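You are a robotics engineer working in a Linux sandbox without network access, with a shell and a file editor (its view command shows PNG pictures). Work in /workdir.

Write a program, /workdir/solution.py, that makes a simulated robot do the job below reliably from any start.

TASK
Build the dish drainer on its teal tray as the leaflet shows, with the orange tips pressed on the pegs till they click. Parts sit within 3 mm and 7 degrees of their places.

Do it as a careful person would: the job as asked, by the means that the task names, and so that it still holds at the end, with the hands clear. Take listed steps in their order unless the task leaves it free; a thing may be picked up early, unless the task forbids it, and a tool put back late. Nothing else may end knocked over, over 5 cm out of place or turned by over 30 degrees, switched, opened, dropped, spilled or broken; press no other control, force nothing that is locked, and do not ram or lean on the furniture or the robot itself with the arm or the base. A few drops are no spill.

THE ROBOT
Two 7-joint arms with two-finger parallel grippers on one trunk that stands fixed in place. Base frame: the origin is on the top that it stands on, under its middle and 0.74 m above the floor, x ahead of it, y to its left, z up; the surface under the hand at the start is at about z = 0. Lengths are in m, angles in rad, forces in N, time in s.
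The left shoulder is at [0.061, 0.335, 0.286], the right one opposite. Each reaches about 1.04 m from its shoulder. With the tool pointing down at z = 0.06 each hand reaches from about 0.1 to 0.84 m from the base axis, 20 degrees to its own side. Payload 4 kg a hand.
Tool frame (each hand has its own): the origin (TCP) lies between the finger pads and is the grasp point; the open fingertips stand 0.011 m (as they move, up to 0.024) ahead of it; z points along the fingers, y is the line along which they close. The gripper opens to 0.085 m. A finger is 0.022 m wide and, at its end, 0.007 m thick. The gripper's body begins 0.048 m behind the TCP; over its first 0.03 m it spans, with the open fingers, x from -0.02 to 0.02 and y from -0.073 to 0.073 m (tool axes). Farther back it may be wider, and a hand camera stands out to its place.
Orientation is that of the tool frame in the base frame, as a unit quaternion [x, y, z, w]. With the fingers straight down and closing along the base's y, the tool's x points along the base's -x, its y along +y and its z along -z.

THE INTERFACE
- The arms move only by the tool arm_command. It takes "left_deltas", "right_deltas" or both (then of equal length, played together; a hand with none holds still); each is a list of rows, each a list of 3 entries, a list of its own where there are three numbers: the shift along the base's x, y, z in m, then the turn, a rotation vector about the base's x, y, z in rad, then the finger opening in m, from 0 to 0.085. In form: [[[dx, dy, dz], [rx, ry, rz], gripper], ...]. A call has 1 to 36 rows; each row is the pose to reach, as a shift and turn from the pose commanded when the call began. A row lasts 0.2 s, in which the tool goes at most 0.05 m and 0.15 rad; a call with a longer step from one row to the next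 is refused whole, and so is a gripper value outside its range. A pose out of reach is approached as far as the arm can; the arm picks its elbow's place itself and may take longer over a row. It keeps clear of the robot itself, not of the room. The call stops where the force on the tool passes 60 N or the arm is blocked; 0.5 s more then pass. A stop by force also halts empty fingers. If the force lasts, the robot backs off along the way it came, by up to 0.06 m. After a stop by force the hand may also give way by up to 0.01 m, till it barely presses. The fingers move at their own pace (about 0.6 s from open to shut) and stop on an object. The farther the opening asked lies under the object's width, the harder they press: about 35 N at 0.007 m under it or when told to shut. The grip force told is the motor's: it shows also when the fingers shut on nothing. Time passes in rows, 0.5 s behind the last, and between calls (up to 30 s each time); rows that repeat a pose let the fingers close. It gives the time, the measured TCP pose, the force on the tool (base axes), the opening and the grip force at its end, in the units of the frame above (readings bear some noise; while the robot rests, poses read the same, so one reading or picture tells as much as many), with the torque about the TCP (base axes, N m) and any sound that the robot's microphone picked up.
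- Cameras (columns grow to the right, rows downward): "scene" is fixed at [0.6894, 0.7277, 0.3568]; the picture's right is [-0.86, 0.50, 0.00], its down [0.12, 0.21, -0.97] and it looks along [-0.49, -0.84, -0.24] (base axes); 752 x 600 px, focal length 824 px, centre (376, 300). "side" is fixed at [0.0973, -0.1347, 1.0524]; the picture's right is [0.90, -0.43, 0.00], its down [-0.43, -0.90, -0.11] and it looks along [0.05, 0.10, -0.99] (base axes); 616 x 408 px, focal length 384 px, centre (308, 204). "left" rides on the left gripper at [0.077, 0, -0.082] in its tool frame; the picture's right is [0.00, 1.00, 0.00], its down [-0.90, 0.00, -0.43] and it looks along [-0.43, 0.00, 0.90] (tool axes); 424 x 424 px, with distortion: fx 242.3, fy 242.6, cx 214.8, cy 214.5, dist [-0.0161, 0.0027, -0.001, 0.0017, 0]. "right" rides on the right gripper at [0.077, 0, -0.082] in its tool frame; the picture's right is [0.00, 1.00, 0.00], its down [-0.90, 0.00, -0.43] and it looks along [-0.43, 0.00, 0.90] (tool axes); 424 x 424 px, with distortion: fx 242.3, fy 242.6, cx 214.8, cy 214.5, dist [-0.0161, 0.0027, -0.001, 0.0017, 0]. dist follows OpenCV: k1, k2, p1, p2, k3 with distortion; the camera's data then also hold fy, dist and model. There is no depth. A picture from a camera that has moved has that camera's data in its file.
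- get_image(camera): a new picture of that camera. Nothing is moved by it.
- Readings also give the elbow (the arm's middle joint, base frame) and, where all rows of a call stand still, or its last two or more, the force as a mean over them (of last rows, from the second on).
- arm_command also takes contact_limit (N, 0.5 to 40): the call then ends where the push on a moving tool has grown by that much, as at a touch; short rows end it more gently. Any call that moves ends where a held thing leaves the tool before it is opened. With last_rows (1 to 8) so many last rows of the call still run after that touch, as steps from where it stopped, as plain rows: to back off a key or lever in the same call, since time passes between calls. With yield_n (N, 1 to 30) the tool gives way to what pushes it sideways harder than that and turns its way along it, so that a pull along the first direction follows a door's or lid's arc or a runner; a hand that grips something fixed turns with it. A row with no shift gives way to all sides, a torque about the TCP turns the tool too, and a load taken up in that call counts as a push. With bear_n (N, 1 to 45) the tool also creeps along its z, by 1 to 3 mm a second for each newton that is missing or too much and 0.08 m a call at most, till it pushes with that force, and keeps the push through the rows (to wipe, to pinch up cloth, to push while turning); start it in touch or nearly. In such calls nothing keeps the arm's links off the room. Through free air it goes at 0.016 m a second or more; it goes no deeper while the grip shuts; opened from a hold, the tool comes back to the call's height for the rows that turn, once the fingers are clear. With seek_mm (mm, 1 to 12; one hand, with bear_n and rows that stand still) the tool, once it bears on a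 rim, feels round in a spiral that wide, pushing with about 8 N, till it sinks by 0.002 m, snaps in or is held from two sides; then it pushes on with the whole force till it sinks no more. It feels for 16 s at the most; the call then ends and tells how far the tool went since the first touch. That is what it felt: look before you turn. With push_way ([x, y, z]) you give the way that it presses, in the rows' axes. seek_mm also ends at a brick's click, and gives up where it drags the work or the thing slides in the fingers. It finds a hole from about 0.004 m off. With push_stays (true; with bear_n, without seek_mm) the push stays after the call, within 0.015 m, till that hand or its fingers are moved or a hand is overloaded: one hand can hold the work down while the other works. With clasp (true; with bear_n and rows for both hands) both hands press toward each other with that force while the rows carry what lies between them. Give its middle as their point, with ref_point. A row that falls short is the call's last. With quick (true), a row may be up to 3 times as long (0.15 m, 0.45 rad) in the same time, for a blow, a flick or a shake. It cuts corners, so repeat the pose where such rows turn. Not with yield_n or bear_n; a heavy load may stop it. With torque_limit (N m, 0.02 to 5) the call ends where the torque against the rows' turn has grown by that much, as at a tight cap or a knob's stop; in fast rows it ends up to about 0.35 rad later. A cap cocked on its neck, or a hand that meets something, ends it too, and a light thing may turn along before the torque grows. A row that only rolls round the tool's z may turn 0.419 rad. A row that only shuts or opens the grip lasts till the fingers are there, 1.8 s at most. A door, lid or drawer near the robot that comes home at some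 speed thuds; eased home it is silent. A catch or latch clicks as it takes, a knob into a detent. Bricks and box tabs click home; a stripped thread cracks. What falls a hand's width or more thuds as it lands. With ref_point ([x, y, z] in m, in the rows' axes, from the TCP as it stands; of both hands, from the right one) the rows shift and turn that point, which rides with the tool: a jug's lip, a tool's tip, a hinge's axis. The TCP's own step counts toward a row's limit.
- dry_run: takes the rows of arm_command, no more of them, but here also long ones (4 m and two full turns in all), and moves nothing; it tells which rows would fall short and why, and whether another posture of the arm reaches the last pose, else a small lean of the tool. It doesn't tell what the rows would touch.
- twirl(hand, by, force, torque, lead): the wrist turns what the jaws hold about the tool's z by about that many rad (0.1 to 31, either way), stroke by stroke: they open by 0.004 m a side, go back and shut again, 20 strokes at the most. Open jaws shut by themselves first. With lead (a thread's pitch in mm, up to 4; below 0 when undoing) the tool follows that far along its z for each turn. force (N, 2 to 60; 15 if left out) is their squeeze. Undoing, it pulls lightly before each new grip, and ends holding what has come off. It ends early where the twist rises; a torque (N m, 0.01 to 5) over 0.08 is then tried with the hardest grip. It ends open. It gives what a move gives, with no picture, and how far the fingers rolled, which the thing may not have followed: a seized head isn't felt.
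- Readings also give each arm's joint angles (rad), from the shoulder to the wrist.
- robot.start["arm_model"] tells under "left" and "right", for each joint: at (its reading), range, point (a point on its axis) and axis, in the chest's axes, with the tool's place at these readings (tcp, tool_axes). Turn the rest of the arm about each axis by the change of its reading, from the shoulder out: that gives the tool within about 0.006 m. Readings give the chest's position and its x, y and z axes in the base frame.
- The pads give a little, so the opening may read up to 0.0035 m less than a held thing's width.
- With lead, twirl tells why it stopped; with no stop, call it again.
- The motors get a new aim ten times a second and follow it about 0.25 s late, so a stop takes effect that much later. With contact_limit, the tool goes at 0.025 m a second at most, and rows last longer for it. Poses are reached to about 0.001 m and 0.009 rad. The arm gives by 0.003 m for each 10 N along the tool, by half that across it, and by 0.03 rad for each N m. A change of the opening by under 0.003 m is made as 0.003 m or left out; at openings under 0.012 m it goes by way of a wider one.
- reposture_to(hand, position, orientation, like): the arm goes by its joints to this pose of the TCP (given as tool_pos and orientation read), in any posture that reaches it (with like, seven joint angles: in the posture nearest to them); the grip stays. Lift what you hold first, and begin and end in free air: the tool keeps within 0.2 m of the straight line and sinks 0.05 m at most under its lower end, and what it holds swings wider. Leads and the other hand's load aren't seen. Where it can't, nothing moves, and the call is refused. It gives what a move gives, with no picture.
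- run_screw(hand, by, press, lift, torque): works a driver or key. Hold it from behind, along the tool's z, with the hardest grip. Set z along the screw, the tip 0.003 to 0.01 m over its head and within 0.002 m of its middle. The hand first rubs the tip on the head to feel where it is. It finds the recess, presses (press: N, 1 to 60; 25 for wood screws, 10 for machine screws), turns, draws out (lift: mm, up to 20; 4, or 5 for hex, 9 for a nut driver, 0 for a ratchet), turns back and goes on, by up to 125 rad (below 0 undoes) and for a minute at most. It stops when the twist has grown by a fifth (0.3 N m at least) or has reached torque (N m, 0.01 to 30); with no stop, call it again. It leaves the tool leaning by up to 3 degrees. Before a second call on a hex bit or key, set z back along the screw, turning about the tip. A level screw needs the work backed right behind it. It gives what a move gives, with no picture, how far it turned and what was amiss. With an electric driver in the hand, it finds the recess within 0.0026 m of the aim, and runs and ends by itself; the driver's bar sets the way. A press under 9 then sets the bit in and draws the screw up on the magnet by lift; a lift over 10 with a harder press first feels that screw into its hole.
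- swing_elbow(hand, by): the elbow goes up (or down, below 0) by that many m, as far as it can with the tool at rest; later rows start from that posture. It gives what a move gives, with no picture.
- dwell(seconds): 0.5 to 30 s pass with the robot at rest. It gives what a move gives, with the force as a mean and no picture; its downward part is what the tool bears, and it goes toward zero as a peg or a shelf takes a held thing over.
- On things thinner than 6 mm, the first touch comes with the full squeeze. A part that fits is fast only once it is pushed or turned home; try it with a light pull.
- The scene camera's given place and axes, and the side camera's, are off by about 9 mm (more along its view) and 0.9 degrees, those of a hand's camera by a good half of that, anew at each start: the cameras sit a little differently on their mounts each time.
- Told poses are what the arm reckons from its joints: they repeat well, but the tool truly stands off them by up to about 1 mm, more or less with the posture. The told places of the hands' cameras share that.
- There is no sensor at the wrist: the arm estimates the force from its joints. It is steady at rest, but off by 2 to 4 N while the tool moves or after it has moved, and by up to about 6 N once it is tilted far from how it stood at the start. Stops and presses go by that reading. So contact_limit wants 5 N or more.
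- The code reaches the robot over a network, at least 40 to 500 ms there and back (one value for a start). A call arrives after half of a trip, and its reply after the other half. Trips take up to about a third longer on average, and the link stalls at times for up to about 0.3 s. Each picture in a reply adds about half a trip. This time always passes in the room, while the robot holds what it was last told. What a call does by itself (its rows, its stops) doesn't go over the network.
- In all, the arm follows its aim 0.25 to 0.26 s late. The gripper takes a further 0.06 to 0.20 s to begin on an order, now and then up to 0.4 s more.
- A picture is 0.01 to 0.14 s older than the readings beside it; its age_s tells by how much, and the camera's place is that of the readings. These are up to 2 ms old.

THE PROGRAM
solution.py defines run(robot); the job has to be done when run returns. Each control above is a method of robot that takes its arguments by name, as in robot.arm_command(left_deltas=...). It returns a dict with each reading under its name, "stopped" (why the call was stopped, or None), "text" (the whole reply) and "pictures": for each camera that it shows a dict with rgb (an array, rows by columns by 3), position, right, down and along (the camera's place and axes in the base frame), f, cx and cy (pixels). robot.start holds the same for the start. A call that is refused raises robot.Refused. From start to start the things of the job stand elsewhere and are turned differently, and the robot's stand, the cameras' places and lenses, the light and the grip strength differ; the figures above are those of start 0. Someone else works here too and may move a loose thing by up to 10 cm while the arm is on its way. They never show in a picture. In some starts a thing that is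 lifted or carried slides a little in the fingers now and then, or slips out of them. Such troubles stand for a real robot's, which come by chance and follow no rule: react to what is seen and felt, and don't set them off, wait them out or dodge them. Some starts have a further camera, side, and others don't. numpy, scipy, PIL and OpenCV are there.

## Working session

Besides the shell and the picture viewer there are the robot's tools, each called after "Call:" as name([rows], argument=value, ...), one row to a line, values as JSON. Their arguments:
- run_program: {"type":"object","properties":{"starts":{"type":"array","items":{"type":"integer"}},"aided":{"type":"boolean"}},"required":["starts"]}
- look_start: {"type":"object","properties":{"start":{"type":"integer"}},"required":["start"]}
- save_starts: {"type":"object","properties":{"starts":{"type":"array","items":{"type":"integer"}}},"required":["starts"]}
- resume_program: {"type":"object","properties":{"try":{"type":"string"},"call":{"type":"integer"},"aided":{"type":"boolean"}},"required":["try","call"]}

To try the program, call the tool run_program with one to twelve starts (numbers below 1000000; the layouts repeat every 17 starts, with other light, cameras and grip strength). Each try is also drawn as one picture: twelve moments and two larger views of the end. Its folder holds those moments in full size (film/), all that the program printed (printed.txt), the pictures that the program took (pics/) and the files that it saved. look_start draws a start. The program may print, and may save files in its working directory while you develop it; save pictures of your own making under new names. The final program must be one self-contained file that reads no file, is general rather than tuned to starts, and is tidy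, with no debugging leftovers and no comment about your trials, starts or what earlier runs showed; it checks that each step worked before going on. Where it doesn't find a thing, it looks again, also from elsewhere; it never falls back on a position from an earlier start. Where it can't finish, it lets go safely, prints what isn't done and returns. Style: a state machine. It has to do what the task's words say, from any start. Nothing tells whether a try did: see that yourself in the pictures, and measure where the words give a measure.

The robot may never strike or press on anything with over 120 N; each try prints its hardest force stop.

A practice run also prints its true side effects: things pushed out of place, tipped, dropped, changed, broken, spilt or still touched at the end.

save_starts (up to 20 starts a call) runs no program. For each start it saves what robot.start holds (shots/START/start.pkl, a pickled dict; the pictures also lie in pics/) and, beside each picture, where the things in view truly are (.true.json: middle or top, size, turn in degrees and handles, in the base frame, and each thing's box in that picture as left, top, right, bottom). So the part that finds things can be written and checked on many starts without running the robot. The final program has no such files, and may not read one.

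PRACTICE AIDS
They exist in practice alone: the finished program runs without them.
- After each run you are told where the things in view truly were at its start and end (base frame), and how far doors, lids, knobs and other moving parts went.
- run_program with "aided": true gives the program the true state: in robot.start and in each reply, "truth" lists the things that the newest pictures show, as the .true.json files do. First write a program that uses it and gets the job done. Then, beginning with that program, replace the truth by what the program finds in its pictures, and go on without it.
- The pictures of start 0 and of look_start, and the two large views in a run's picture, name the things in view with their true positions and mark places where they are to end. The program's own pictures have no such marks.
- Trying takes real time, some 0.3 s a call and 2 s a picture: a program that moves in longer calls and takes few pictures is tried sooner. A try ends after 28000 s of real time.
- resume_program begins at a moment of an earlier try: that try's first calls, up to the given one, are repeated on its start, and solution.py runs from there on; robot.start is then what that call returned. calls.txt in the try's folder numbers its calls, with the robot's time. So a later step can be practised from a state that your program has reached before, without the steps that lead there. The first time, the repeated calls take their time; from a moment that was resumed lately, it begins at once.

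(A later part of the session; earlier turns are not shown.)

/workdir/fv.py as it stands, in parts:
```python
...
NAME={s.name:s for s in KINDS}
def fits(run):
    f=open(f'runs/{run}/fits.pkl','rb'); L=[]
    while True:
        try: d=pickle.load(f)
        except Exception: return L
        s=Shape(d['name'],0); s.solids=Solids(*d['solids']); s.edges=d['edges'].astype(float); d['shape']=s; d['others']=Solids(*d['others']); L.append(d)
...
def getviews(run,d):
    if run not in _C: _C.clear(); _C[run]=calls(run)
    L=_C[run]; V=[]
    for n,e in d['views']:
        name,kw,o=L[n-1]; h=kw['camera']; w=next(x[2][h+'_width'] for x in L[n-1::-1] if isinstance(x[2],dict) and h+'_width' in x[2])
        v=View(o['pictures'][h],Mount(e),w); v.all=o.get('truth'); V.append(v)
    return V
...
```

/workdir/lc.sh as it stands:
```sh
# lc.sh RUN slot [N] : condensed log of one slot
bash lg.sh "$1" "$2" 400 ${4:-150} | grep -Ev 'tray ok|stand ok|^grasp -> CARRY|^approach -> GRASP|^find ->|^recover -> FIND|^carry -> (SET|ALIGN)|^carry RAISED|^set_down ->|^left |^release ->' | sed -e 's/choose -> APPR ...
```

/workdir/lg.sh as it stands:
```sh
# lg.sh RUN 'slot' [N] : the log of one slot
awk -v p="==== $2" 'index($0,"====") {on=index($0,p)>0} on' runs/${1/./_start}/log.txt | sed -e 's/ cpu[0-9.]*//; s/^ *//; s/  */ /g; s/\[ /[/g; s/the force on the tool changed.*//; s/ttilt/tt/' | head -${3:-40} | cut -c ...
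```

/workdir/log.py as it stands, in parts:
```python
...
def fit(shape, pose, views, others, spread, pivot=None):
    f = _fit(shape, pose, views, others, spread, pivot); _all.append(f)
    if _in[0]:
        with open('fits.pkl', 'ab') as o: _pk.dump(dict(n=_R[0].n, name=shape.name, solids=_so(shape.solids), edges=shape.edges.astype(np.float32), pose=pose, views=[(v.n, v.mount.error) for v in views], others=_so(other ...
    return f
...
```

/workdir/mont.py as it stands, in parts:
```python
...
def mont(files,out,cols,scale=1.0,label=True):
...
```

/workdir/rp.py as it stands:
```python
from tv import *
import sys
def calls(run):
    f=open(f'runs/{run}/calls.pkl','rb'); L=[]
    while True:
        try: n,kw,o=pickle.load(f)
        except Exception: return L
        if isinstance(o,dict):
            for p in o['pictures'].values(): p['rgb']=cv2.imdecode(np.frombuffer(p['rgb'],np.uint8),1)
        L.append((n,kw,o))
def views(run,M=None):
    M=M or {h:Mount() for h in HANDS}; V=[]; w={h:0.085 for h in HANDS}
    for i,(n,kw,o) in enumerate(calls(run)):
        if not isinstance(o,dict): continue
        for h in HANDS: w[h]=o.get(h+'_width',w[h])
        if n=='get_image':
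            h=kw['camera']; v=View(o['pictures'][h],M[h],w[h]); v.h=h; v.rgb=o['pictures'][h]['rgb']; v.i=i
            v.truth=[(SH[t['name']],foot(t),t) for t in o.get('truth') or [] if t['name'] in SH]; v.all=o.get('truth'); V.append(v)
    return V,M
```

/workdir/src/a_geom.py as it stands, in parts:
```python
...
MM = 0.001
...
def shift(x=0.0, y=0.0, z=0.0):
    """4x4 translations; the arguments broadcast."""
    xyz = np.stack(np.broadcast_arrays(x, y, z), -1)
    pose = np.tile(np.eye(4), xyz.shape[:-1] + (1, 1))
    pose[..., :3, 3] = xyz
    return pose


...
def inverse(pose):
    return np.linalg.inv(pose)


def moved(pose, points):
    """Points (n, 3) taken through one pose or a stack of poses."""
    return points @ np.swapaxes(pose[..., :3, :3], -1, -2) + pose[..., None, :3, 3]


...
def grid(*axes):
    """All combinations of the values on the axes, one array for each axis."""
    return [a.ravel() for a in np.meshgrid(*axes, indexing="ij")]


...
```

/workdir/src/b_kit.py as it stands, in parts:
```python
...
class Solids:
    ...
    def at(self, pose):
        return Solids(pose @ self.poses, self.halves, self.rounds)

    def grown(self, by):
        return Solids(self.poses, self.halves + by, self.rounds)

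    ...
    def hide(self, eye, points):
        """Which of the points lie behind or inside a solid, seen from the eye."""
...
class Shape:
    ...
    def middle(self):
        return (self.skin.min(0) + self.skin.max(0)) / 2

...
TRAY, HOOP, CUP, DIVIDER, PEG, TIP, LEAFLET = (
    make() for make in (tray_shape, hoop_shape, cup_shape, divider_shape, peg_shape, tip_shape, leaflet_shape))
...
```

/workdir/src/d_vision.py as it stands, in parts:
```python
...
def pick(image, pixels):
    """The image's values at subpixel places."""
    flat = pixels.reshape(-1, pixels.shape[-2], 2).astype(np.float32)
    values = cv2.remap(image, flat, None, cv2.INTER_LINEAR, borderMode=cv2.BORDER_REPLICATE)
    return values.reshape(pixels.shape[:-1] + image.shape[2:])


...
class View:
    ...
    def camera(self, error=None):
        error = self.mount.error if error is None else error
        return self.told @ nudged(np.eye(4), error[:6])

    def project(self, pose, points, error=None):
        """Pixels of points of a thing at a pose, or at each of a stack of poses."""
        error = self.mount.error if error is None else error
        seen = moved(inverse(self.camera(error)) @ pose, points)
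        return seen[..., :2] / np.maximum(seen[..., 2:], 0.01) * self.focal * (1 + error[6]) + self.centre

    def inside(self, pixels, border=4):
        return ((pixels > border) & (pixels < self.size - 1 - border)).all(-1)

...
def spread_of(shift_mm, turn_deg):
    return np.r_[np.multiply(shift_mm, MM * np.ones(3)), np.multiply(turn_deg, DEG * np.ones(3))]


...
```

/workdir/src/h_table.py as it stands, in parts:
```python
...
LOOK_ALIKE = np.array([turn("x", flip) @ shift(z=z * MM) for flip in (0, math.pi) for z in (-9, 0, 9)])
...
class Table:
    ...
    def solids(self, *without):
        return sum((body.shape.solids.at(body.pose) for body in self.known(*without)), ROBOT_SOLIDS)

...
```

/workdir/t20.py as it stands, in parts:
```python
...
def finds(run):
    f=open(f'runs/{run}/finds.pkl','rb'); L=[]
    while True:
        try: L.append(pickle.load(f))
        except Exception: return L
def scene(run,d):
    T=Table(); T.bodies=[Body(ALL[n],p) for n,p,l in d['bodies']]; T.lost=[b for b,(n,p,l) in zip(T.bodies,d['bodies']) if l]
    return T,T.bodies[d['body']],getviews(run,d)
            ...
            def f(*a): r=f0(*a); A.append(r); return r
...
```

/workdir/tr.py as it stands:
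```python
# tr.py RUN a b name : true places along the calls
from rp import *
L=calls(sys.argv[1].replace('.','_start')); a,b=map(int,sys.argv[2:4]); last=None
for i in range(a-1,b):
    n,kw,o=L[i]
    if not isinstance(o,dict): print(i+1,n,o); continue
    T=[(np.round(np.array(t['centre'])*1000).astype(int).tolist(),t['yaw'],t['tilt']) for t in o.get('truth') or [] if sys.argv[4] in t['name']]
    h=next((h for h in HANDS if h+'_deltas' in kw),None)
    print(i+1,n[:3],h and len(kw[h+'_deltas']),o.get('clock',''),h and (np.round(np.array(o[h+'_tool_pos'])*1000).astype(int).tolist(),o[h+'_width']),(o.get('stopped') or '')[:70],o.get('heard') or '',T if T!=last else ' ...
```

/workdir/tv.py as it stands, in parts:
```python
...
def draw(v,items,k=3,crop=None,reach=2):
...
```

Call:
run_program(starts=[31,32,33,34,35,36], aided=true)

```text
start 31: the program ran to its end; ended at 635 s after 293 calls; force stops 0; side effects: none; picture: runs/023_start31/film.png
truly, at the start (base frame, m): drainer tray middle [0.25, -0.024, 0.017], turned -3.0 degrees; plate hoop middle [0.277, 0.237, 0.053], turned -108.0 degrees; plate hoop middle [0.264, 0.199, 0.053], turned -108.0 degrees; plate hoop middle [0.252, 0.161, 0.053], turned -108.0 degrees; plate hoop middle [0.239, 0.124, 0.053], turned -108.0 degrees; cup peg middle [0.158, -0.348, 0.061], turned -90.0 degrees; cup peg middle [0.202, -0.348, 0.061], turned -90.0 degrees; cup peg middle [0.246, -0.348, 0.061], turned -90.0 degrees; cutlery cup middle [0.069, -0.449, 0.039], turned -89.0 degrees; cup divider middle [0.292, -0.348, 0.055], turned -90.0 degrees; peg tip middle [0.311, -0.193, 0.009], turned -159.0 degrees; peg tip middle [0.136, -0.228, 0.009], turned -141.0 degrees; peg tip middle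 [0.396, -0.374, 0.009], turned -92.0 degrees; dish drainer leaflet middle [0.526, -0.049, 0.133], turned -86.0 degrees; tile shard middle [0.405, -0.523, 0.007], turned -38.0 degrees; tile shard middle [0.307, -0.523, 0.007], turned -120.0 degrees
truly, at the end (base frame, m): drainer tray middle [0.25, -0.024, 0.017], turned -3.0 degrees; plate hoop middle [0.238, -0.024, 0.059], turned 177.0 degrees; plate hoop middle [0.206, -0.022, 0.059], turned 177.0 degrees; plate hoop middle [0.174, -0.02, 0.059], turned 177.0 degrees; plate hoop middle [0.143, -0.018, 0.059], turned 177.0 degrees; cup peg middle [0.158, -0.348, 0.061], turned -90.0 degrees; cup peg middle [0.202, -0.348, 0.061], turned -90.0 degrees; cup peg middle [0.246, -0.348, 0.061], turned -90.0 degrees; cutlery cup middle [0.347, -0.004, 0.053], turned 177.0 degrees; cup divider middle [0.439, -0.361, 0.013], turned -61.0 degrees; peg tip middle [0.311, -0.193, 0.009], turned -159.0 degrees; peg tip middle [0.136, -0.228, 0.009], turned -141.0 degrees; peg tip middle [0.395, -0.375, 0.009], turned -93.0 degrees; tile shard middle [0.405, -0.523, 0.007], turned -38.0 degrees; soap pump middle [0.325, 0.655, 0.079], turned -90.0 degrees; peg block middle [0.226, -0.348, 0.014], turned -90.0 degrees
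t635 [cutlery cup] grasp>lost cup, DROP, set down, watch, [divider] watch, insert!, watch, insert!, watch, insert!, watch, insert!, set down, approach>lost divider, ABORT

start 32: the program ran to its end; ended at 620 s after 265 calls; force stops 0; side effects: none; picture: runs/023_start32/film.png
truly, at the start (base frame, m): drainer tray middle [0.16, 0.026, 0.017], turned 96.0 degrees; plate hoop middle [0.424, 0.309, 0.053], turned -79.0 degrees; plate hoop middle [0.432, 0.269, 0.053], turned -79.0 degrees; plate hoop middle [0.44, 0.23, 0.053], turned -79.0 degrees; plate hoop middle [0.447, 0.191, 0.053], turned -79.0 degrees; cup peg middle [0.297, -0.187, 0.061], turned -69.0 degrees; cup peg middle [0.338, -0.171, 0.061], turned -69.0 degrees; cup peg middle [0.379, -0.155, 0.061], turned -69.0 degrees; cutlery cup middle [0.419, 0.091, 0.039], turned 84.0 degrees; cup divider middle [0.422, -0.139, 0.055], turned -69.0 degrees; peg tip middle [0.283, 0.146, 0.009], turned 154.0 degrees; peg tip middle [0.588, -0.208, 0.009], turned -139.0 degrees; peg tip middle [0.486, -0.224, 0.009], turned 102.0 degrees; tile shard middle [0.455, -0.423, 0.007], turned -38.0 degrees; tile shard middle [0.357, -0.423, 0.007], turned -120.0 degrees; peg block middle [0.36, -0.162, 0.014], turned -69.0 degrees
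truly, at the end (base frame, m): drainer tray middle [0.16, 0.026, 0.017], turned 96.0 degrees; plate hoop middle [0.161, 0.014, 0.059], turned -84.0 degrees; plate hoop middle [0.164, -0.018, 0.059], turned -84.0 degrees; plate hoop middle [0.168, -0.05, 0.059], turned -84.0 degrees; plate hoop middle [0.171, -0.082, 0.059], turned -84.0 degrees; cup peg middle [0.297, -0.187, 0.061], turned -69.0 degrees; cup peg middle [0.338, -0.171, 0.061], turned -69.0 degrees; cup peg middle [0.379, -0.155, 0.061], turned -69.0 degrees; cutlery cup middle [0.124, 0.119, 0.053], turned 96.0 degrees; cup divider middle [0.377, 0.04, 0.004], turned -120.0 degrees; peg tip middle [0.283, 0.146, 0.009], turned 154.0 degrees; peg tip middle [0.588, -0.208, 0.009], turned -139.0 degrees; peg tip middle [0.486, -0.224, 0.009], turned 102.0 degrees; hoop block middle [0.436, 0.25, 0.013], turned -79.0 degrees; peg block middle [0.36, -0.162, 0.014], turned -69.0 degrees; dish drainer leaflet middle [0.626, 0.051, 0.133], turned -92.0 degrees
t619 [cutlery cup] DROP, set down, [divider] insert!, watch, insert!, watch, insert!, watch, insert!, set down, approach>lost divider, ABORT

start 33: the program ran to its end; ended at 716 s after 283 calls; force stops 0; side effects: none; picture: runs/023_start33/film.png
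truly, at the start (base frame, m): drainer tray middle [0.221, 0.1, 0.017], turned 55.0 degrees; plate hoop middle [0.301, 0.439, 0.053], turned -91.0 degrees; plate hoop middle [0.3, 0.399, 0.053], turned -91.0 degrees; plate hoop middle [0.299, 0.359, 0.053], turned -91.0 degrees; plate hoop middle [0.298, 0.319, 0.053], turned -91.0 degrees; cup peg middle [0.277, -0.258, 0.061], turned -77.0 degrees; cup peg middle [0.32, -0.248, 0.061], turned -77.0 degrees; cup peg middle [0.363, -0.238, 0.061], turned -77.0 degrees; cutlery cup middle [0.424, -0.044, 0.039], turned 78.0 degrees; cup divider middle [0.408, -0.227, 0.055], turned -77.0 degrees; peg tip middle [0.442, 0.261, 0.009], turned 92.0 degrees; peg tip middle [0.479, 0.308, 0.009], turned -102.0 degrees; peg tip middle [0.372, -0.147, 0.009], turned 80.0 degrees; peg block middle [0.343, -0.242, 0.014], turned -77.0 degrees; tile shard middle [0.455, -0.373, 0.007], turned -38.0 degrees; dish drainer leaflet middle [0.624, 0.103, 0.133], turned -87.0 degrees
truly, at the end (base frame, m): drainer tray middle [0.221, 0.1, 0.017], turned 55.0 degrees; plate hoop middle [0.177, 0.038, 0.059], turned -125.0 degrees; plate hoop middle [0.214, 0.09, 0.059], turned -125.0 degrees; plate hoop middle [0.195, 0.064, 0.059], turned -125.0 degrees; plate hoop middle [0.159, 0.011, 0.059], turned -125.0 degrees; cup peg middle [0.277, -0.258, 0.061], turned -77.0 degrees; cup peg middle [0.32, -0.248, 0.061], turned -77.0 degrees; cup peg middle [0.362, -0.238, 0.061], turned -77.0 degrees; cutlery cup middle [0.254, 0.193, 0.053], turned 55.0 degrees; cup divider middle [0.363, 0.254, 0.004], turned -41.0 degrees; peg tip middle [0.442, 0.261, 0.009], turned 92.0 degrees; peg tip middle [0.479, 0.308, 0.009], turned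 -102.0 degrees; peg tip middle [0.372, -0.147, 0.009], turned 80.0 degrees; hoop block middle [0.299, 0.379, 0.013], turned -91.0 degrees; peg block middle [0.343, -0.242, 0.014], turned -77.0 degrees
t715 [cutlery cup] DROP, SLIP, [divider] slid, watch, slid, press!, watch, slid, slid, align!, SLIP, carry>lost divider, choose>lost divider, choose>lost divider, ABORT

start 34: the program ran to its end; ended at 696 s after 342 calls; force stops 0; side effects: none; picture: runs/023_start34/film.png
truly, at the start (base frame, m): drainer tray middle [0.325, 0.011, 0.017], turned -82.0 degrees; plate hoop middle [0.233, 0.318, 0.053], turned -78.0 degrees; plate hoop middle [0.241, 0.279, 0.053], turned -78.0 degrees; plate hoop middle [0.249, 0.24, 0.053], turned -78.0 degrees; plate hoop middle [0.258, 0.201, 0.053], turned -78.0 degrees; cup peg middle [0.205, -0.311, 0.061], turned -100.0 degrees; cup peg middle [0.248, -0.319, 0.061], turned -100.0 degrees; cup peg middle [0.291, -0.327, 0.061], turned -100.0 degrees; cutlery cup middle [0.463, -0.346, 0.039], turned -152.0 degrees; cup divider middle [0.337, -0.335, 0.055], turned -100.0 degrees; peg tip middle [0.417, -0.219, 0.009], turned -153.0 degrees; peg tip middle [0.264, -0.169, 0.009], turned 68.0 degrees; peg tip middle [0.132, -0.019, 0.009], turned -49.0 degrees; dish drainer leaflet middle [0.606, 0.016, 0.133], turned -89.0 degrees; peg block middle [0.272, -0.323, 0.014], turned -100.0 degrees; tile shard middle [0.455, -0.473, 0.007], turned -38.0 degrees
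truly, at the end (base frame, m): drainer tray middle [0.325, 0.011, 0.017], turned -82.0 degrees; plate hoop middle [0.323, 0.023, 0.059], turned -82.0 degrees; plate hoop middle [0.319, 0.055, 0.059], turned -82.0 degrees; plate hoop middle [0.314, 0.086, 0.059], turned -83.0 degrees; plate hoop middle [0.31, 0.118, 0.059], turned -83.0 degrees; cup peg middle [0.287, -0.03, 0.067], turned 36.0 degrees; cup peg middle [0.295, -0.09, 0.067], turned -130.0 degrees; cup peg middle [0.371, -0.019, 0.067], turned 7.0 degrees; cutlery cup middle [0.363, -0.081, 0.053], turned -83.0 degrees; cup divider middle [0.362, -0.081, 0.065], turned -83.0 degrees; peg tip middle [0.371, -0.019, 0.116], turned -134.0 degrees; peg tip middle [0.287, -0.03, 0.116], turned 66.0 degrees; peg tip middle [0.295, -0.09, 0.116], turned -90.0 degrees; tile shard middle [0.265, -0.569, 0.007], turned -37.0 degrees; tile shard middle [0.27, -0.471, 0.007], turned -94.0 degrees; brush head middle [0.23, 0.705, 0.024], turned -90.0 degrees
The dish drainer is built.
t696 [cutlery cup] DROP, [peg 1] watch, [tip 3] SLIP, carry>lost tip

start 35: the program ran to its end; ended at 864 s after 344 calls; force stops 0; side effects: none; picture: runs/023_start35/film.png
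truly, at the start (base frame, m): drainer tray middle [0.286, 0.007, 0.017], turned -88.0 degrees; plate hoop middle [0.23, 0.351, 0.053], turned -75.0 degrees; plate hoop middle [0.24, 0.312, 0.053], turned -75.0 degrees; plate hoop middle [0.25, 0.274, 0.053], turned -75.0 degrees; plate hoop middle [0.261, 0.235, 0.053], turned -75.0 degrees; cup peg middle [0.196, -0.379, 0.061], turned -58.0 degrees; cup peg middle [0.234, -0.356, 0.061], turned -58.0 degrees; cup peg middle [0.271, -0.332, 0.061], turned -58.0 degrees; cutlery cup middle [0.129, -0.196, 0.039], turned -94.0 degrees; cup divider middle [0.31, -0.308, 0.055], turned -58.0 degrees; peg tip middle [0.159, 0.047, 0.009], turned 168.0 degrees; peg tip middle [0.499, 0.188, 0.009], turned -25.0 degrees; peg tip middle [0.122, 0.167, 0.009], turned 98.0 degrees; dish drainer leaflet middle [0.554, -0.062, 0.133], turned -88.0 degrees; tile shard middle [0.405, -0.473, 0.007], turned -38.0 degrees; peg block middle [0.254, -0.343, 0.014], turned -58.0 degrees
truly, at the end (base frame, m): drainer tray middle [0.285, 0.007, 0.017], turned -88.0 degrees; plate hoop middle [0.285, 0.017, 0.059], turned -88.0 degrees; plate hoop middle [0.283, 0.053, 0.059], turned -88.0 degrees; plate hoop middle [0.282, 0.083, 0.059], turned -88.0 degrees; plate hoop middle [0.281, 0.115, 0.059], turned -88.0 degrees; cup peg middle [0.245, -0.031, 0.067], turned 122.0 degrees; cup peg middle [0.247, -0.09, 0.067], turned 33.0 degrees; cup peg middle [0.329, -0.027, 0.067], turned 2.0 degrees; cutlery cup middle [0.314, -0.088, 0.053], turned 92.0 degrees; cup divider middle [0.315, -0.088, 0.065], turned -88.0 degrees; peg tip middle [0.329, -0.027, 0.116], turned 138.0 degrees; peg tip middle [0.247, -0.09, 0.116],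 turned -81.0 degrees; peg tip middle [0.245, -0.031, 0.116], turned 146.0 degrees; soap pump middle [0.325, 0.705, 0.079], turned -90.0 degrees; soap pump middle [0.385, 0.705, 0.079], turned -90.0 degrees; tile shard middle [0.215, -0.569, 0.007], turned -37.0 degrees
The dish drainer is built.
t864 [cutlery cup] DROP, set down, set down

start 36: the program ran to its end; ended at 709 s after 365 calls; force stops 0; side effects: none; picture: runs/023_start36/film.png
truly, at the start (base frame, m): drainer tray middle [0.234, 0.091, 0.017], turned -111.0 degrees; plate hoop middle [0.28, 0.423, 0.053], turned -61.0 degrees; plate hoop middle [0.299, 0.388, 0.053], turned -61.0 degrees; plate hoop middle [0.318, 0.353, 0.053], turned -61.0 degrees; plate hoop middle [0.338, 0.318, 0.053], turned -61.0 degrees; cup peg middle [0.167, -0.215, 0.061], turned -95.0 degrees; cup peg middle [0.211, -0.218, 0.061], turned -95.0 degrees; cup peg middle [0.255, -0.222, 0.061], turned -95.0 degrees; cutlery cup middle [0.243, -0.116, 0.039], turned -92.0 degrees; cup divider middle [0.301, -0.226, 0.055], turned -95.0 degrees; peg tip middle [0.197, 0.3, 0.009], turned 83.0 degrees; peg tip middle [0.376, -0.161, 0.009], turned -100.0 degrees; peg tip middle [0.435, 0.217, 0.009], turned 28.0 degrees; dish drainer leaflet middle [0.569, 0.117, 0.133], turned -88.0 degrees; hoop block middle [0.309, 0.371, 0.013], turned -61.0 degrees; peg block middle [0.235, -0.22, 0.014], turned -95.0 degrees
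truly, at the end (base frame, m): drainer tray middle [0.234, 0.091, 0.017], turned -111.0 degrees; plate hoop middle [0.238, 0.102, 0.059], turned -111.0 degrees; plate hoop middle [0.249, 0.132, 0.059], turned -111.0 degrees; plate hoop middle [0.272, 0.192, 0.059], turned -111.0 degrees; plate hoop middle [0.261, 0.162, 0.059], turned -111.0 degrees; cup peg middle [0.182, 0.072, 0.067], turned 10.0 degrees; cup peg middle [0.161, 0.016, 0.067], turned 38.0 degrees; cup peg middle [0.261, 0.042, 0.067], turned -20.0 degrees; cutlery cup middle [0.224, -0.007, 0.053], turned -111.0 degrees; cup divider middle [0.224, -0.008, 0.065], turned -111.0 degrees; peg tip middle [0.182, 0.072, 0.116], turned 59.0 degrees; peg tip middle [0.261, 0.042, 0.116], turned -70.0 degrees; peg tip middle [0.161, 0.016, 0.116], turned -29.0 degrees; trivet frame middle [0.28, -0.64, 0.01], turned -90.0 degrees; tile shard middle [0.215, -0.469, 0.007], turned -37.0 degrees; tile shard middle [0.306, -0.469, 0.007], turned -94.0 degrees
The dish drainer is built.
t709 [cutlery cup] DROP, [peg 3] watch, [tip 1] insert!, watch, insert!, watch
```

```bash
cd /workdir; bash lc.sh 023.32 "cutlery cup" 40 150 | grep -v "held cup v1"; bash lc.sh 023.32 "divider" 24 150
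```

```text
 #121 t279 cutlery cup right lean 0 w54 cost 0.8 at [420. 93. -0.] tilt 0.6
#127 cup ok v1 q0.87 s122 d[-1.3 -2.6 0.4] r0.6 tilt 0.1 err [-0.1 -0.5 -0.1] tt 0
#130 cup ok v1 q0.69 s142 d[0.7 -0.2 -0.2] r0.4 tilt 0.3 err [0.4 -0.8 -0.3] tt 0
DROPPED at row 10 of 15 [160. 126. 211.]
#145 rediscover cup True v4 q0.73 e239 [157. 255. 27.] t90 err [-0.2 0.9 0. ] tt 90
 #145 t331 cutlery cup right ASIDE 0.0 lean 68 w68 cost 6.5 at [140. 290. 27.] tilt 90.0
#148 cup ok v1 q0.90 s74 d[0.7 -0.8 -0.2] r0.1 tilt 90.0 err [0.5 0.1 -0.2] tt 90
#151 cup ok v1 q0.77 s74 d[-0. -0.8 0.4] r0.6 tilt 90.5 err [0.4 -0.7 -0.1] tt 90
#157 play [7] off [-0.6 -0.5 3.6] F[2.1, -1.0, 2.6] w68.1 
 #159 t385 cutlery cup right lean 0 w54 cost 0.4 at [360. 80. 1.] tilt 0.5
#162 cup ok v1 q0.62 s122 d[0.4 -0.1 -1.3] r0.4 tilt 0.3
#165 cup ok v1 q0.62 s142 d[-0.8 -0.3 0.4] r0.3 tilt 0.1
align -> INSERT #173 t411 misfit [-0.1 0.4 16.1] lean 0.0 w54.1
#174 play [7] off [0.4 1. 5.8] F[0.3, 1.8, 0.2] w54.1 
insert -> PRESS #174 t414 left 0.8
press -> RELEASE #174 t414 left 0.8
#177 cup ok v1 q0.57 s108 d[-0.3 -0.2 -16. ] r0.4 tilt 0.2 err [0.6 -0.6 -0.7] tt 180
check -> CHOOSE #177 t417 misfit [0. 0.1 0.1] lean 0.4 w63.2
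 #177 t417 divider right lean 0 w12 cost 0.8 at [424. -138. 8.] tilt 1.0
#179 divider ok v1 q0.76 s60 d[0. -0. -0.1] r0.6 tilt 0.5 err [0.2 -1. -0.2] tt 0
#182 divider ok v1 q0.76 s76 d[0.2 0.2 0.1] r0.5 tilt 0.9 err [0.5 -1.1 -0.2] tt 0
#186 cup ok v1 q0.55 s96 d[-0.2 -0.1 0.5] r0.2 tilt 0.4 err [0.8 -0.2 -0.6] tt 180
#186 held divider v1 q0.69 ev 66/73 d[-0. 0.3 -1.3] r0.5 tilt 0.4 err [-0. -1.1 -1.5] tt 1
#188 cup ok v1 q0.57 s101 d[-0.1 0.3 -0.5] r0.7 tilt 0.4 err [0.9 -0.7 -0.8] tt 180
#188 held divider v1 q0.70 ev 68/72 d[-0.1 -0.1 0.2] r0.1 tilt 0.2 err [0.7 -1.1 -0.9] tt 1
#190 cup ok v1 q0.58 s101 d[-0.1 0.1 0.1] r0.1 tilt 0.5 err [0.7 -0.8 -0.6] tt 180
#190 held divider v1 q0.69 ev 67/71 d[-0.1 -0.4 -0. ] r0.1 tilt 0.4 err [-0.2 -1.7 -1.6] tt 2
align -> INSERT #190 t440 misfit [-0.1 0.3 77.4] lean 0.9 w12.0
#191 play [7] off [-0.1 -0.3 79.4] F[1.3, 1.9, -1.1] w12.0 
#192 play [10, 4] off [0.1 0.2 -0.4] F[0.3, 2.4, 7.2] w12.0 
insert RAISED Blocked() line insert 1839
recover -> CARRY #193 t462 
#195 cup ok v1 q0.54 s95 d[0.1 -0.4 0.5] r1.0 tilt 0.6 err [0.9 -0.1 -0.4] tt 180
#195 held divider v1 q0.68 ev 65/70 d[0. 0.4 -0.1] r0.0 tilt 0.1 err [-0.2 -1.1 -1.5] tt 1
watch True
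#198 cup ok v2 q0.55 s167 d[-0.2 -0.4 -1.2] r0.3 tilt 0.5 err [0.9 -0.6 -1.6] tt 180
#198 held divider v2 q0.66 ev 94/95 d[0.1 -0. -0.2] r0.5 tilt 0.5 err [-0.2 -1.2 -1.6] tt 1
#201 cup ok v2 q0.54 s155 d[-0. 0.3 -0.2] r0.4 tilt 0.1 err [0.8 -1. -1.7] tt 180
#201 held divider v2 q0.66 ev 91/92 d[-0.2 -0.2 0.2] r0.2 tilt 0.1 err [-0. -2.1 -1.2] tt 1
#204 cup ok v2 q0.56 s154 d[-0.1 0.5 -0.5] r0.9 tilt 0.8 err [0.7 -0.9 -2.1] tt 180
#204 held divider v2 q0.67 ev 92/93 d[-0.1 0.3 -0.2] r0.3 tilt 0.5 err [0.5 -1.6 -0.9] tt 1
#207 cup ok v2 q0.56 s155 d[0.2 -0.6 1. ] r1.3 tilt 0.5 err [0.6 -1.3 -1. ] tt 180
```

```bash
cd /workdir; python t20.py 023.32:145 2>&1 | head -12;  bash lc.sh 023.31 "cutlery cup" 40 150 | grep -E "redis|ASIDE|DROP|tt 1[0-9][0-9]" | head -8
```

```text
023_start32 145 cup True 21s truth {((157, 254, 27), 90)}
   q0.73 e239 [157. 255.  27.] 89
   q0.73 e238 [157. 255.  27.] 89
   q0.73 e237 [157. 255.  27.] 89
   q0.73 e237 [157. 255.  27.] 90
   q0.73 e237 [157. 255.  27.] 90
   q0.78 e170 [157. 255.  27.] 90
   q0.78 e170 [157. 255.  27.] 90
   q0.78 e170 [157. 255.  27.] 90
   q0.78 e170 [157. 255.  27.] 90
   q0.59 e151 [159. 261.  28.] 90
   q0.38 e56 [ 94. 220.  25.] 86
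 #123 t255 cutlery cup right ASIDE 0.0 lean 37 w68 cost 3.2 at [68. -451. -2.] tilt 0.2
#140 rediscover cup True v4 q0.83 e329 [136. -498. 39.] t0 err [0.9 -0. 0. ] tt 0
DROPPED at row 21 of 24 [351. -3. 206.]
#161 rediscover cup True v4 q0.71 e197 [342. 124. 34.] t90 err [-0.8 0.2 0. ] tt 90
 #161 t341 cutlery cup right ASIDE 0.0 lean 68 w54 cost 4.9 at [335. 162. 34.] tilt 90.0
#183 held cup v1 q0.69 ev 123/124 d[-0.1 0.2 0.3] r0.3 tilt 0.3 err [-0.5 0.5 0.3] tt 179
#185 held cup v1 q0.67 ev 115/115 d[0.4 0.1 -0.3] r0.2 tilt 0.2 err [-0.6 0.9 0.2] tt 180
#187 held cup v1 q0.66 ev 113/113 d[-0. -0. 0.4] r0.1 tilt 0.2 err [-0.1 0.8 0.3] tt 180
```

View /workdir/v/m1.png

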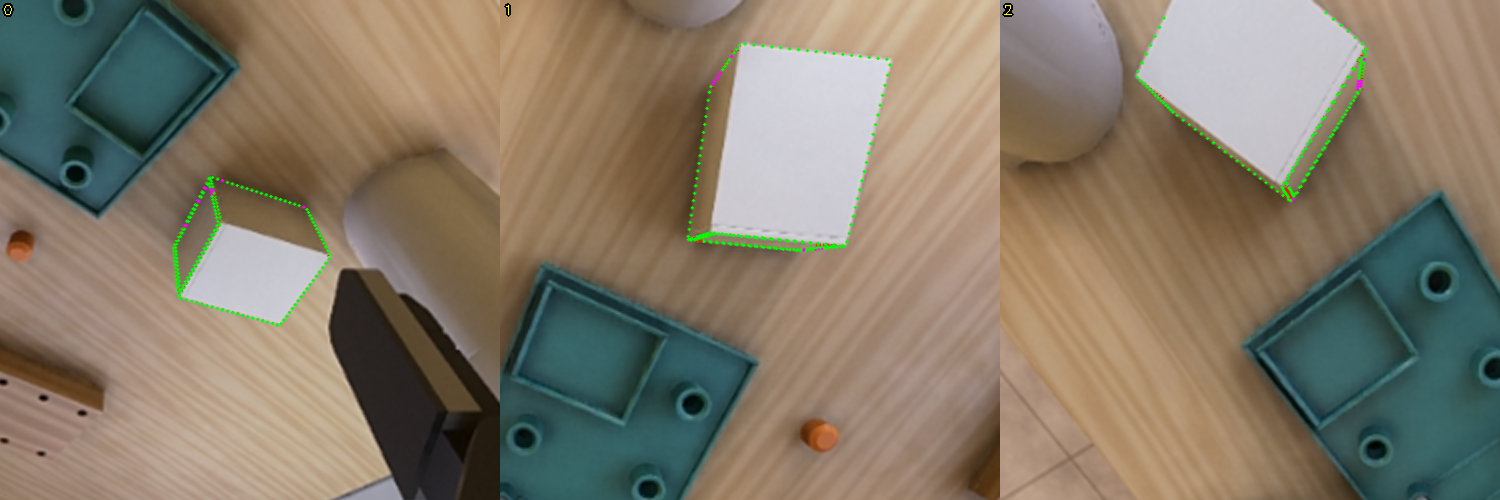

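```bash
cd /workdir; cat fv.py | head -40; python - <<'E'
from fv import *
ims=[]
for run,n in (('023_start32',127),('023_start32',162),('023_start32',148),('023_start32',177),('023_start35',0),('023_start35',1)):
    D=[d for d in fits(run) if d['name']=='cup']
    if n<2: D=[d for d in D if abs(d['result'][2,2])<0.5]; d=D[min(2*n,len(D)-1)]
    else: d=[d for d in D if d['n']==n][0]
    v=getviews(run,d)[0]; c=v.project(d['result'],CUP.middle[None])[0].astype(int); im=np.clip(v.sharp*140,0,255).astype(np.uint8)
    im=cv2.copyMakeBorder(im,100,100,100,100,cv2.BORDER_CONSTANT)[c[1]+20:c[1]+180,c[0]+20:c[0]+180]; ims.append(cv2.resize(im,(400,400),interpolation=cv2.INTER_CUBIC)[...,::-1])
cv2.imwrite('v/m1.png',np.vstack([np.hstack(ims[:3]),np.hstack(ims[3:])]))
E
```

```text
# fv.py RUN n[:name] ... : overlays of the fits made at these calls
from rp import *
NAME={s.name:s for s in KINDS}
def fits(run):
    f=open(f'runs/{run}/fits.pkl','rb'); L=[]
    while True:
        try: d=pickle.load(f)
        except Exception: return L
        s=Shape(d['name'],0); s.solids=Solids(*d['solids']); s.edges=d['edges'].astype(float); d['shape']=s; d['others']=Solids(*d['others']); L.append(d)
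_C={}
def getviews(run,d):
    if run not in _C: _C.clear(); _C[run]=calls(run)
    L=_C[run]; V=[]
    for n,e in d['views']:
        name,kw,o=L[n-1]; h=kw['camera']; w=next(x[2][h+'_width'] for x in L[n-1::-1] if isinstance(x[2],dict) and h+'_width' in x[2])
        v=View(o['pictures'][h],Mount(e),w); v.all=o.get('truth'); V.append(v)
    return V
if __name__=='__main__':
    run=sys.argv[1]; F=fits(run); ims=[]
    for a in sys.argv[2:]:
        n=int(a.split(':')[0]); D=[d for d in F if d['n']==n][::-1]
        if ':' in a: D.sort(key=lambda d:not d['name'].startswith(a.split(':')[1]))
        v=getviews(run,D[0])[0]; seen=set(); items=[]
        for d in D:
            if d['name'] not in seen: items.append((d['shape'],d['result'],d['others'])); seen.add(d['name'])
        ims.append(draw(v,items,k=4,crop=800))
    mont(ims,'v/m1.png',2 if len(ims)<5 else 3,1 if len(ims)<5 else 0.7)
```

View /workdir/v/m1.png

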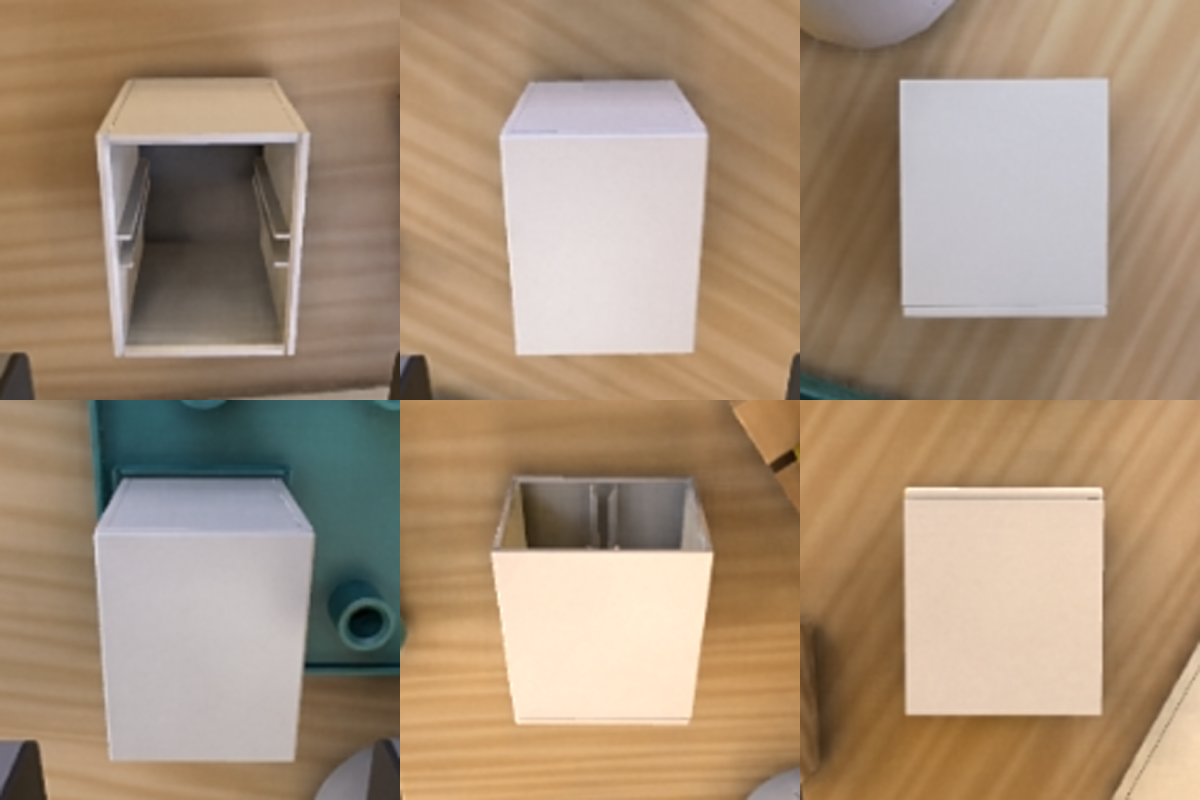

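```bash
cd /workdir; cat > t24.py <<'E'
# flip tests on recorded loose parts
from t20 import *
import glob,os
def hollow(pose,views,others,verbose=False):
    out=[]
    for z in (79,-1):
        pts=np.c_[(*grid(np.linspace(-21,21,12),np.linspace(-28,28,15),[z]),)]*MM; r=[]
        for v in views:
            px=v.project(pose,pts); shows=v.inside(px)&~(CUP.solids.at(pose)+v.hand+others).hide(v.camera()[:3,3],moved(pose,pts))
            if shows.sum()>40:
                val=np.log(pick(v.soft,px)[shows].mean(-1)+0.05); r.append(f"{math.sqrt(np.linalg.eigvalsh(np.cov(px[shows].T))[0]):.1f}:{val.std():.3f}")
        out.append(' '.join(r))
    return 'top '+out[0]+' | bottom '+out[1]
for run in sorted(os.listdir('runs')):
    if run<'016' or not os.path.exists(f'runs/{run}/finds.pkl'): continue
    F=fits(run)
    for d in finds(run):
        T,b,V=scene(run,d)
        if b.shape.name!=sys.argv[1]: continue
        nx=[f for f in F if f['n']>d['n'] and f['name']==b.shape.name]
        if not nx: continue
        p=nx[0]['pose']; o=T.solids(b); m=shift(*b.shape.middle)
        if b.shape is CUP: print(run[:3],run[9:],d['n'],round(math.degrees(math.acos(min(p[2,2],1)))),hollow(p,V,o)); continue
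        def ev(p,V): return [round(max(fit(b.shape,p@m@L@inverse(m),V,o.grown(MM),spread_of(2.5,3),p@m).evidence for L in half)) for half in (LOOK_ALIKE[:3],LOOK_ALIKE[3:])]
        print(run[:3],run[9:],d['n'],round(math.degrees(math.acos(min(p[2,2],1)))),ev(p,V[:4]),[ev(f['result'],getviews(run,f)) for f in nx[:2]])
E
python t24.py cup; python t24.py peg; python t24.py tip
```

```text
016 8 140 0 top 10.1:0.456 12.8:0.364 13.0:0.308 11.2:0.357 | bottom 
016 8 160 0 top 9.8:0.402 12.8:0.277 13.1:0.343 12.8:0.385 | bottom 
016 8 176 0 top 14.2:0.326 13.1:0.276 8.3:0.373 12.8:0.397 | bottom 
016 8 197 90 top 4.8:0.164 1.8:0.139 0.4:0.116 5.1:0.203 | bottom 
016 8 245 90 top 7.2:0.142 4.1:0.122 0.6:0.120 7.4:0.167 | bottom 
016 8 270 90 top 0.8:0.123 4.4:0.100 6.7:0.124 | bottom 2.8:0.102
016 8 305 90 top 0.3:0.100 4.8:0.293 6.1:0.178 | bottom 0.0:0.098
016 9 143 78 top 5.0:0.216 2.7:0.146 0.2:0.223 | bottom 
017 29 135 0 top 12.7:0.312 11.4:0.370 9.3:0.478 14.7:0.385 | bottom 
023 31 140 0 top 16.7:0.357 15.0:0.370 13.1:0.319 9.6:0.294 | bottom 
023 31 161 90 top 5.9:0.152 6.9:0.141 4.0:0.163 | bottom 
023 32 145 90 top 3.3:0.099 1.0:0.099 2.0:0.098 6.9:0.102 | bottom 
023 33 146 0 top 14.1:0.388 14.2:0.349 10.2:0.319 13.6:0.297 | bottom 
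023 33 168 10 top 14.6:0.368 13.9:0.378 9.8:0.273 14.4:0.278 | bottom 
023 34 146 0 top 11.9:0.403 14.6:0.416 12.5:0.444 9.3:0.517 | bottom 
023 35 147 90 top 0.1:0.068 4.9:0.150 0.7:0.127 | bottom 
023 36 138 0 top 10.7:0.406 12.8:0.304 12.8:0.289 12.2:0.332 | bottom 
017 29 242 0 [93, 55] [[34, 23], [67, 39]]
018 27 23 0 [2, 0] [[5, 11], [14, 6]]
019 27 24 0 [2, 4] [[7, 6], [13, 11]]
019 27 67 1 [92, 51] [[28, 18], [63, 35]]
020 27 24 0 [65, 48] [[25, 17], [64, 34]]
020 27 66 0 [73, 51] [[26, 22], [61, 39]]
020 27 107 0 [79, 39] [[23, 16], [60, 36]]
021 27 24 0 [12, 3] [[10, 8], [24, 13]]
021 27 38 0 [12, 3] [[10, 8], [24, 13]]
021 27 79 91 [81, 68] [[15, 15], [46, 14]]
021 27 96 90 [59, 54] [[17, 16], [42, 29]]
023 34 316 0 [75, 47] [[26, 16], [49, 39]]
```

```bash
cd /workdir; cat > t25.py <<'E'
from t20 import *
ims=[]
for run,n in (('016_start8',197),('016_start8',245),('016_start8',270),('016_start8',305),('016_start9',143),('023_start35',147),('023_start31',161),('023_start32',145)):
    d=[d for d in finds(run) if d['n']==n][0]; T,b,V=scene(run,d); p=[f for f in fits(run) if f['n']>n and f['name']=='cup'][0]['pose']; row=[]; txt=[]
    for v in V:
        pts=np.c_[(*grid(np.linspace(-21,21,22),np.linspace(-28,28,29),[78.5]),)]*MM; px=v.project(p,pts)
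        shows=v.inside(px)&~(CUP.solids.at(p)+v.hand+T.solids(b)).hide(v.camera()[:3,3],moved(p,pts))
        face=pick(v.sharp,px).reshape(22,29,3); row.append(cv2.resize(np.clip(face*shows.reshape(22,29,1)*150,0,255).astype(np.uint8)[...,::-1],(145,110),interpolation=cv2.INTER_CUBIC))
        if shows.sum()>100:
            val=np.log(face.mean(-1).ravel()+0.05)[shows]; x,y=pts[shows,:2].T/0.03; A=np.c_[x*0+1,x,y,x*x,y*y,x*y]; r=val-A@np.linalg.lstsq(A,val,rcond=None)[0]
            txt.append(f"{math.sqrt(np.linalg.eigvalsh(np.cov(px[shows].T))[0]):.1f}:{r.std():.3f}")
    print(run,n,*txt); ims.append(np.vstack(row))
cv2.imwrite('v/m1.png',np.hstack(ims))
E
python t25.py
```

```text
016_start8 197 4.6:0.024 1.7:0.022 0.4:0.035 4.9:0.023
016_start8 245 6.9:0.063 4.0:0.101 0.6:0.098 7.2:0.073
016_start8 270 0.8:0.025 4.3:0.012 6.5:0.014
016_start8 305 0.1:0.023 4.6:0.163 5.9:0.098
016_start9 143 4.8:0.173 2.6:0.084 0.2:0.150
023_start35 147 0.1:0.040 4.7:0.066 0.7:0.096
023_start31 161 5.7:0.022 6.6:0.023 3.9:0.026
023_start32 145 3.2:0.011 1.0:0.022 1.9:0.015 6.7:0.012
```

View /workdir/v/m1.png

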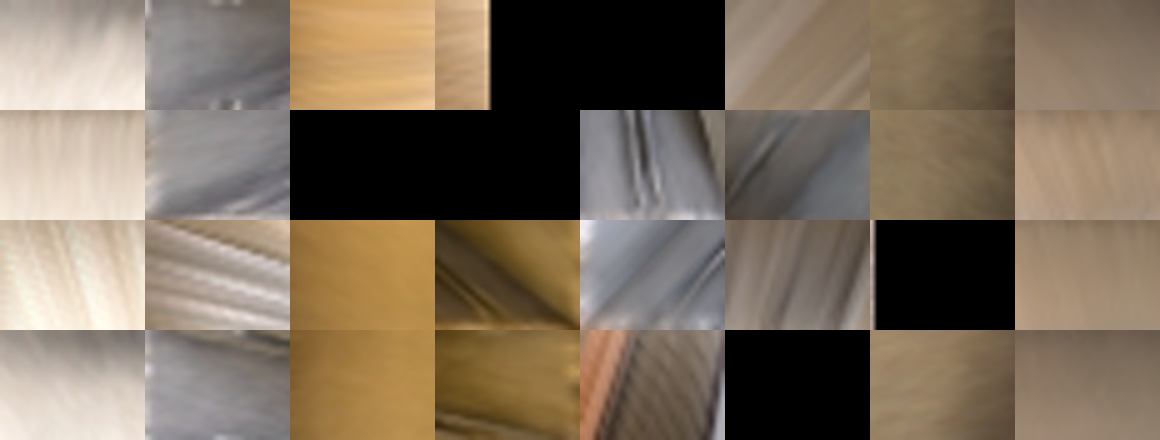

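```bash
cd /workdir; bash lc.sh 023.33 "divider" 48 150 | grep -v "cup ok"; python tr.py 023.33 196 250 divider | grep -v " get " | cut -c1-170 | head -40
```

```text
 #186 t449 divider right lean 0 w12 cost 2.5 at [410. -226. 10.] tilt 0.9
#190 divider ok v1 q0.59 s68 d[0.1 -0.3 -0.1] r0.4 tilt 0.0 err [-0. -0.5 -0.2] tt 0
#193 divider ok v1 q0.56 s77 d[0.1 0.3 0.1] r2.1 tilt 2.0 err [-0.2 1.4 -0.1] tt 0
#198 held divider v1 q0.64 ev 39/55 SLID d[-0. -0.3 -9.7] r0.7 tilt 0.6 err [-0.8 -1.8 -1.8] tt 2
watch True
#201 held divider v2 q0.54 ev 64/65 d[1.4 1.7 -2.9] r1.0 tilt 1.3 err [1. 0.7 5.1] tt 2
#204 held divider v2 q0.62 ev 72/75 SLID d[-1.2 -0.9 -2.5] r1.1 tilt 1.3 err [0.2 0.5 2.6] tt 1
#207 held divider v2 q0.58 ev 67/69 d[0.6 0.5 2.1] r0.8 tilt 0.9 err [0.3 0.4 4.2] tt 0
align -> INSERT #207 t488 misfit [0.5 0.3 80.4] lean 1.3 w12.0
#209 play [7] off [-0.6 -0.1 9. ] F[-1.4, -0.1, 1.3] w12.0 
#210 play [10, 4] off [-1.6 -0.8 -0.6] F[0.1, 1.7, 8.4] w12.0 
insert -> PRESS #210 t514 left 3.4
#211 play [12, [0, 0, -1]] off [-0.1 0.3 -0.2] F[0.3, 1.2, 11.5] w12.0 
press RAISED Blocked() line press 1853
recover -> CARRY #214 t520 
#218 held divider v1 q0.62 ev 54/53 d[1.2 1.7 0.5] r1.5 tilt 1.5 err [0.8 0.2 4.2] tt 1
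watch True
#221 held divider v2 q0.54 ev 62/65 SLID d[1.2 1.3 -1.8] r2.1 tilt 2.0 err [0.5 -0.4 1.9] tt 1
#224 held divider v2 q0.55 ev 63/63 d[0.1 0.3 2.1] r0.6 tilt 0.4 err [0.4 1. 3.7] tt 1
#227 held divider v2 q0.19 ev -13/-10 SLID d[1.9 0.8 -2.4] r1.0 tilt 0.6 err [-43.2 -66.2 65.9] tt 159
align RAISED Blocked() line sight 1673
#228 play [] off [-0.1 0.1 -38.9] F[-0.4, -1.5, 0.1] w2.1 the held thing left the tool; the commanded thud
recover -> CARRY #229 t542 
carry -> FIND #230 t543 
#243 rediscover divider False v4 q0.03 e-7 [408. -227. 55.] t0 err [-109.4 -60.7 143.
#258 rediscover divider False v10 q0.37 e48 [361. 254. 4.] t86 err [-109.4 -60.7 143.8] t
choose -> FIND #258 t619 
#269 rediscover divider False v4 q0.33 e6 [-20. -297. 26.] t102 err [-109.4 -60.7 143.
#284 rediscover divider False v10 q0.29 e19 [361. 254. 4.] t86 err [-109.4 -60.7 143.8] 
choose -> FIND #284 t715 
196 arm 20 474.5 ([302, 157, 247], 0.012)   [([301, 156, 182], 41.0, 2)]
197 arm 5 476.3 ([258, 197, 244], 0.012)   [([257, 195, 179], 56.0, 2)]
199 arm 12 480.4 ([196, 296, 354], 0.0633)   
202 arm 4 484.4 ([256, 195, 216], 0.012)   [([255, 194, 151], 56.0, 1)]
205 arm 3 487.6 ([255, 194, 207], 0.012)   [([255, 194, 142], 56.0, 0)]
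208 arm 20 494.3 ([256, 194, 144], 0.012)   [([255, 193, 79], 56.0, 1)]
209 arm 6 496.3 ([255, 194, 130], 0.012) stopped in row 6 (right hand): the force on the tool changed by as muc  [([255, 193, 65], 56.0, 1)]
210 arm 5 513.7 ([253, 193, 130], 0.012)   [([254, 193, 65], 55.0, 1)]
211 arm 5 515.5 ([253, 193, 129], 0.012)   [([253, 193, 65], 55.0, 1)]
212 arm 2 516.7 ([253, 193, 130], 0.012)   
213 arm 7 518.9 ([252, 192, 242], 0.012)   [([252, 192, 178], 56.0, 1)]
214 arm 2 520.1 ([196, 296, 354], 0.0633)   
215 arm 12 523.3 ([240, 560, 350], 0.0633)   
216 rep None 524.6 None   
217 arm 6 526.6 ([255, 194, 247], 0.012)   [([255, 195, 183], 56.0, 1)]
219 arm 11 530.6 ([294, 341, 331], 0.0633)   
222 arm 4 534.6 ([256, 196, 219], 0.012)   [([255, 194, 155], 55.0, 1)]
225 arm 3 538.1 ([254, 194, 204], 0.0097)   [([264, 208, 114], 54.0, 68)]
228 arm 4 540.5 ([254, 194, 208], 0.0021) stopped in row 1 (right hand): the held thing left the tool; the comma thud [([363, 254, 4], -41.0, 87)]
229 arm 2 541.8 ([294, 341, 331], 0.0633)   
230 arm 2 543.1 ([254, 194, 208], 0.026)   
231 arm 2 544.3 ([254, 194, 208], 0.026)   
232 arm 2 545.5 ([294, 341, 331], 0.0633)   
233 arm 20 550.5 ([446, -398, 325], 0.026)   
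234 arm 10 553.3 ([240, -560, 350], 0.026)   
235 rep None 555.1 None   
236 arm 12 558.8 ([247, 217, 224], 0.0851)   
238 arm 17 563.5 ([277, 199, 224], 0.0851)   
240 arm 19 568.5 ([254, 210, 226], 0.0851)   
242 arm 15 572.8 ([270, 197, 225], 0.0851)   
244 arm 13 590.8 ([197, 398, 382], 0.0851)   
246 arm 12 594.4 ([450, 343, 382], 0.0851)   
248 arm 12 598.1 ([320, 127, 379], 0.0851)   
250 arm 20 603.4 ([360, 395, 363], 0.0851)   
```

```bash
cd /workdir; cat > t26.py <<'E'
from fv import *
run=sys.argv[1].replace('.','_start'); ims=[]
for n in map(int,sys.argv[3:]):
    d=[d for d in fits(run) if d['n']==n and d['name']==sys.argv[2]][-1]; V=getviews(run,d); sh=NAME[d['name']]; out=[]
    for dz in (0,-3,-6,-9,-12):
        p=shift(z=dz*MM)@d['pose']; sp=d['spread'].copy(); sp[2]=0.7*MM; f=fit(sh,p,V,d['others'],sp,shift(z=dz*MM)@d['pivot']); out.append(f"{dz}: dz{(f.pose[2,3]-d['pose'][2,3])*1000:.1f} q{f.quality:.2f} e{f.evidence:.0f}")
        if dz==-9: best=f.pose
    print(n,' | '.join(out),'got',round((d['result'][2,3]-d['pose'][2,3])*1000,1))
    if len(ims)<4: ims+=[draw(v,[(sh,p,d['others'])],k=4,crop=600) for p in (d['result'],best) for v in V]
mont(ims,'v/m1.png',2,0.8)
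E
python t26.py 023.33 divider 201 207 221
```

```text
201 0: dz-0.3 q0.38 e30 | -3: dz-4.1 q0.50 e61 | -6: dz-6.8 q0.55 e69 | -9: dz-8.7 q0.52 e66 | -12: dz-10.3 q0.49 e61 got -7.2
207 0: dz-0.6 q0.52 e62 | -3: dz-3.5 q0.56 e67 | -6: dz-5.3 q0.57 e74 | -9: dz-7.9 q0.55 e66 | -12: dz-11.4 q0.46 e42 got -2.7
221 0: dz-0.6 q0.52 e63 | -3: dz-2.7 q0.54 e67 | -6: dz-4.9 q0.52 e63 | -9: dz-8.1 q0.47 e48 | -12: dz-11.3 q0.41 e34 got -2.3
```

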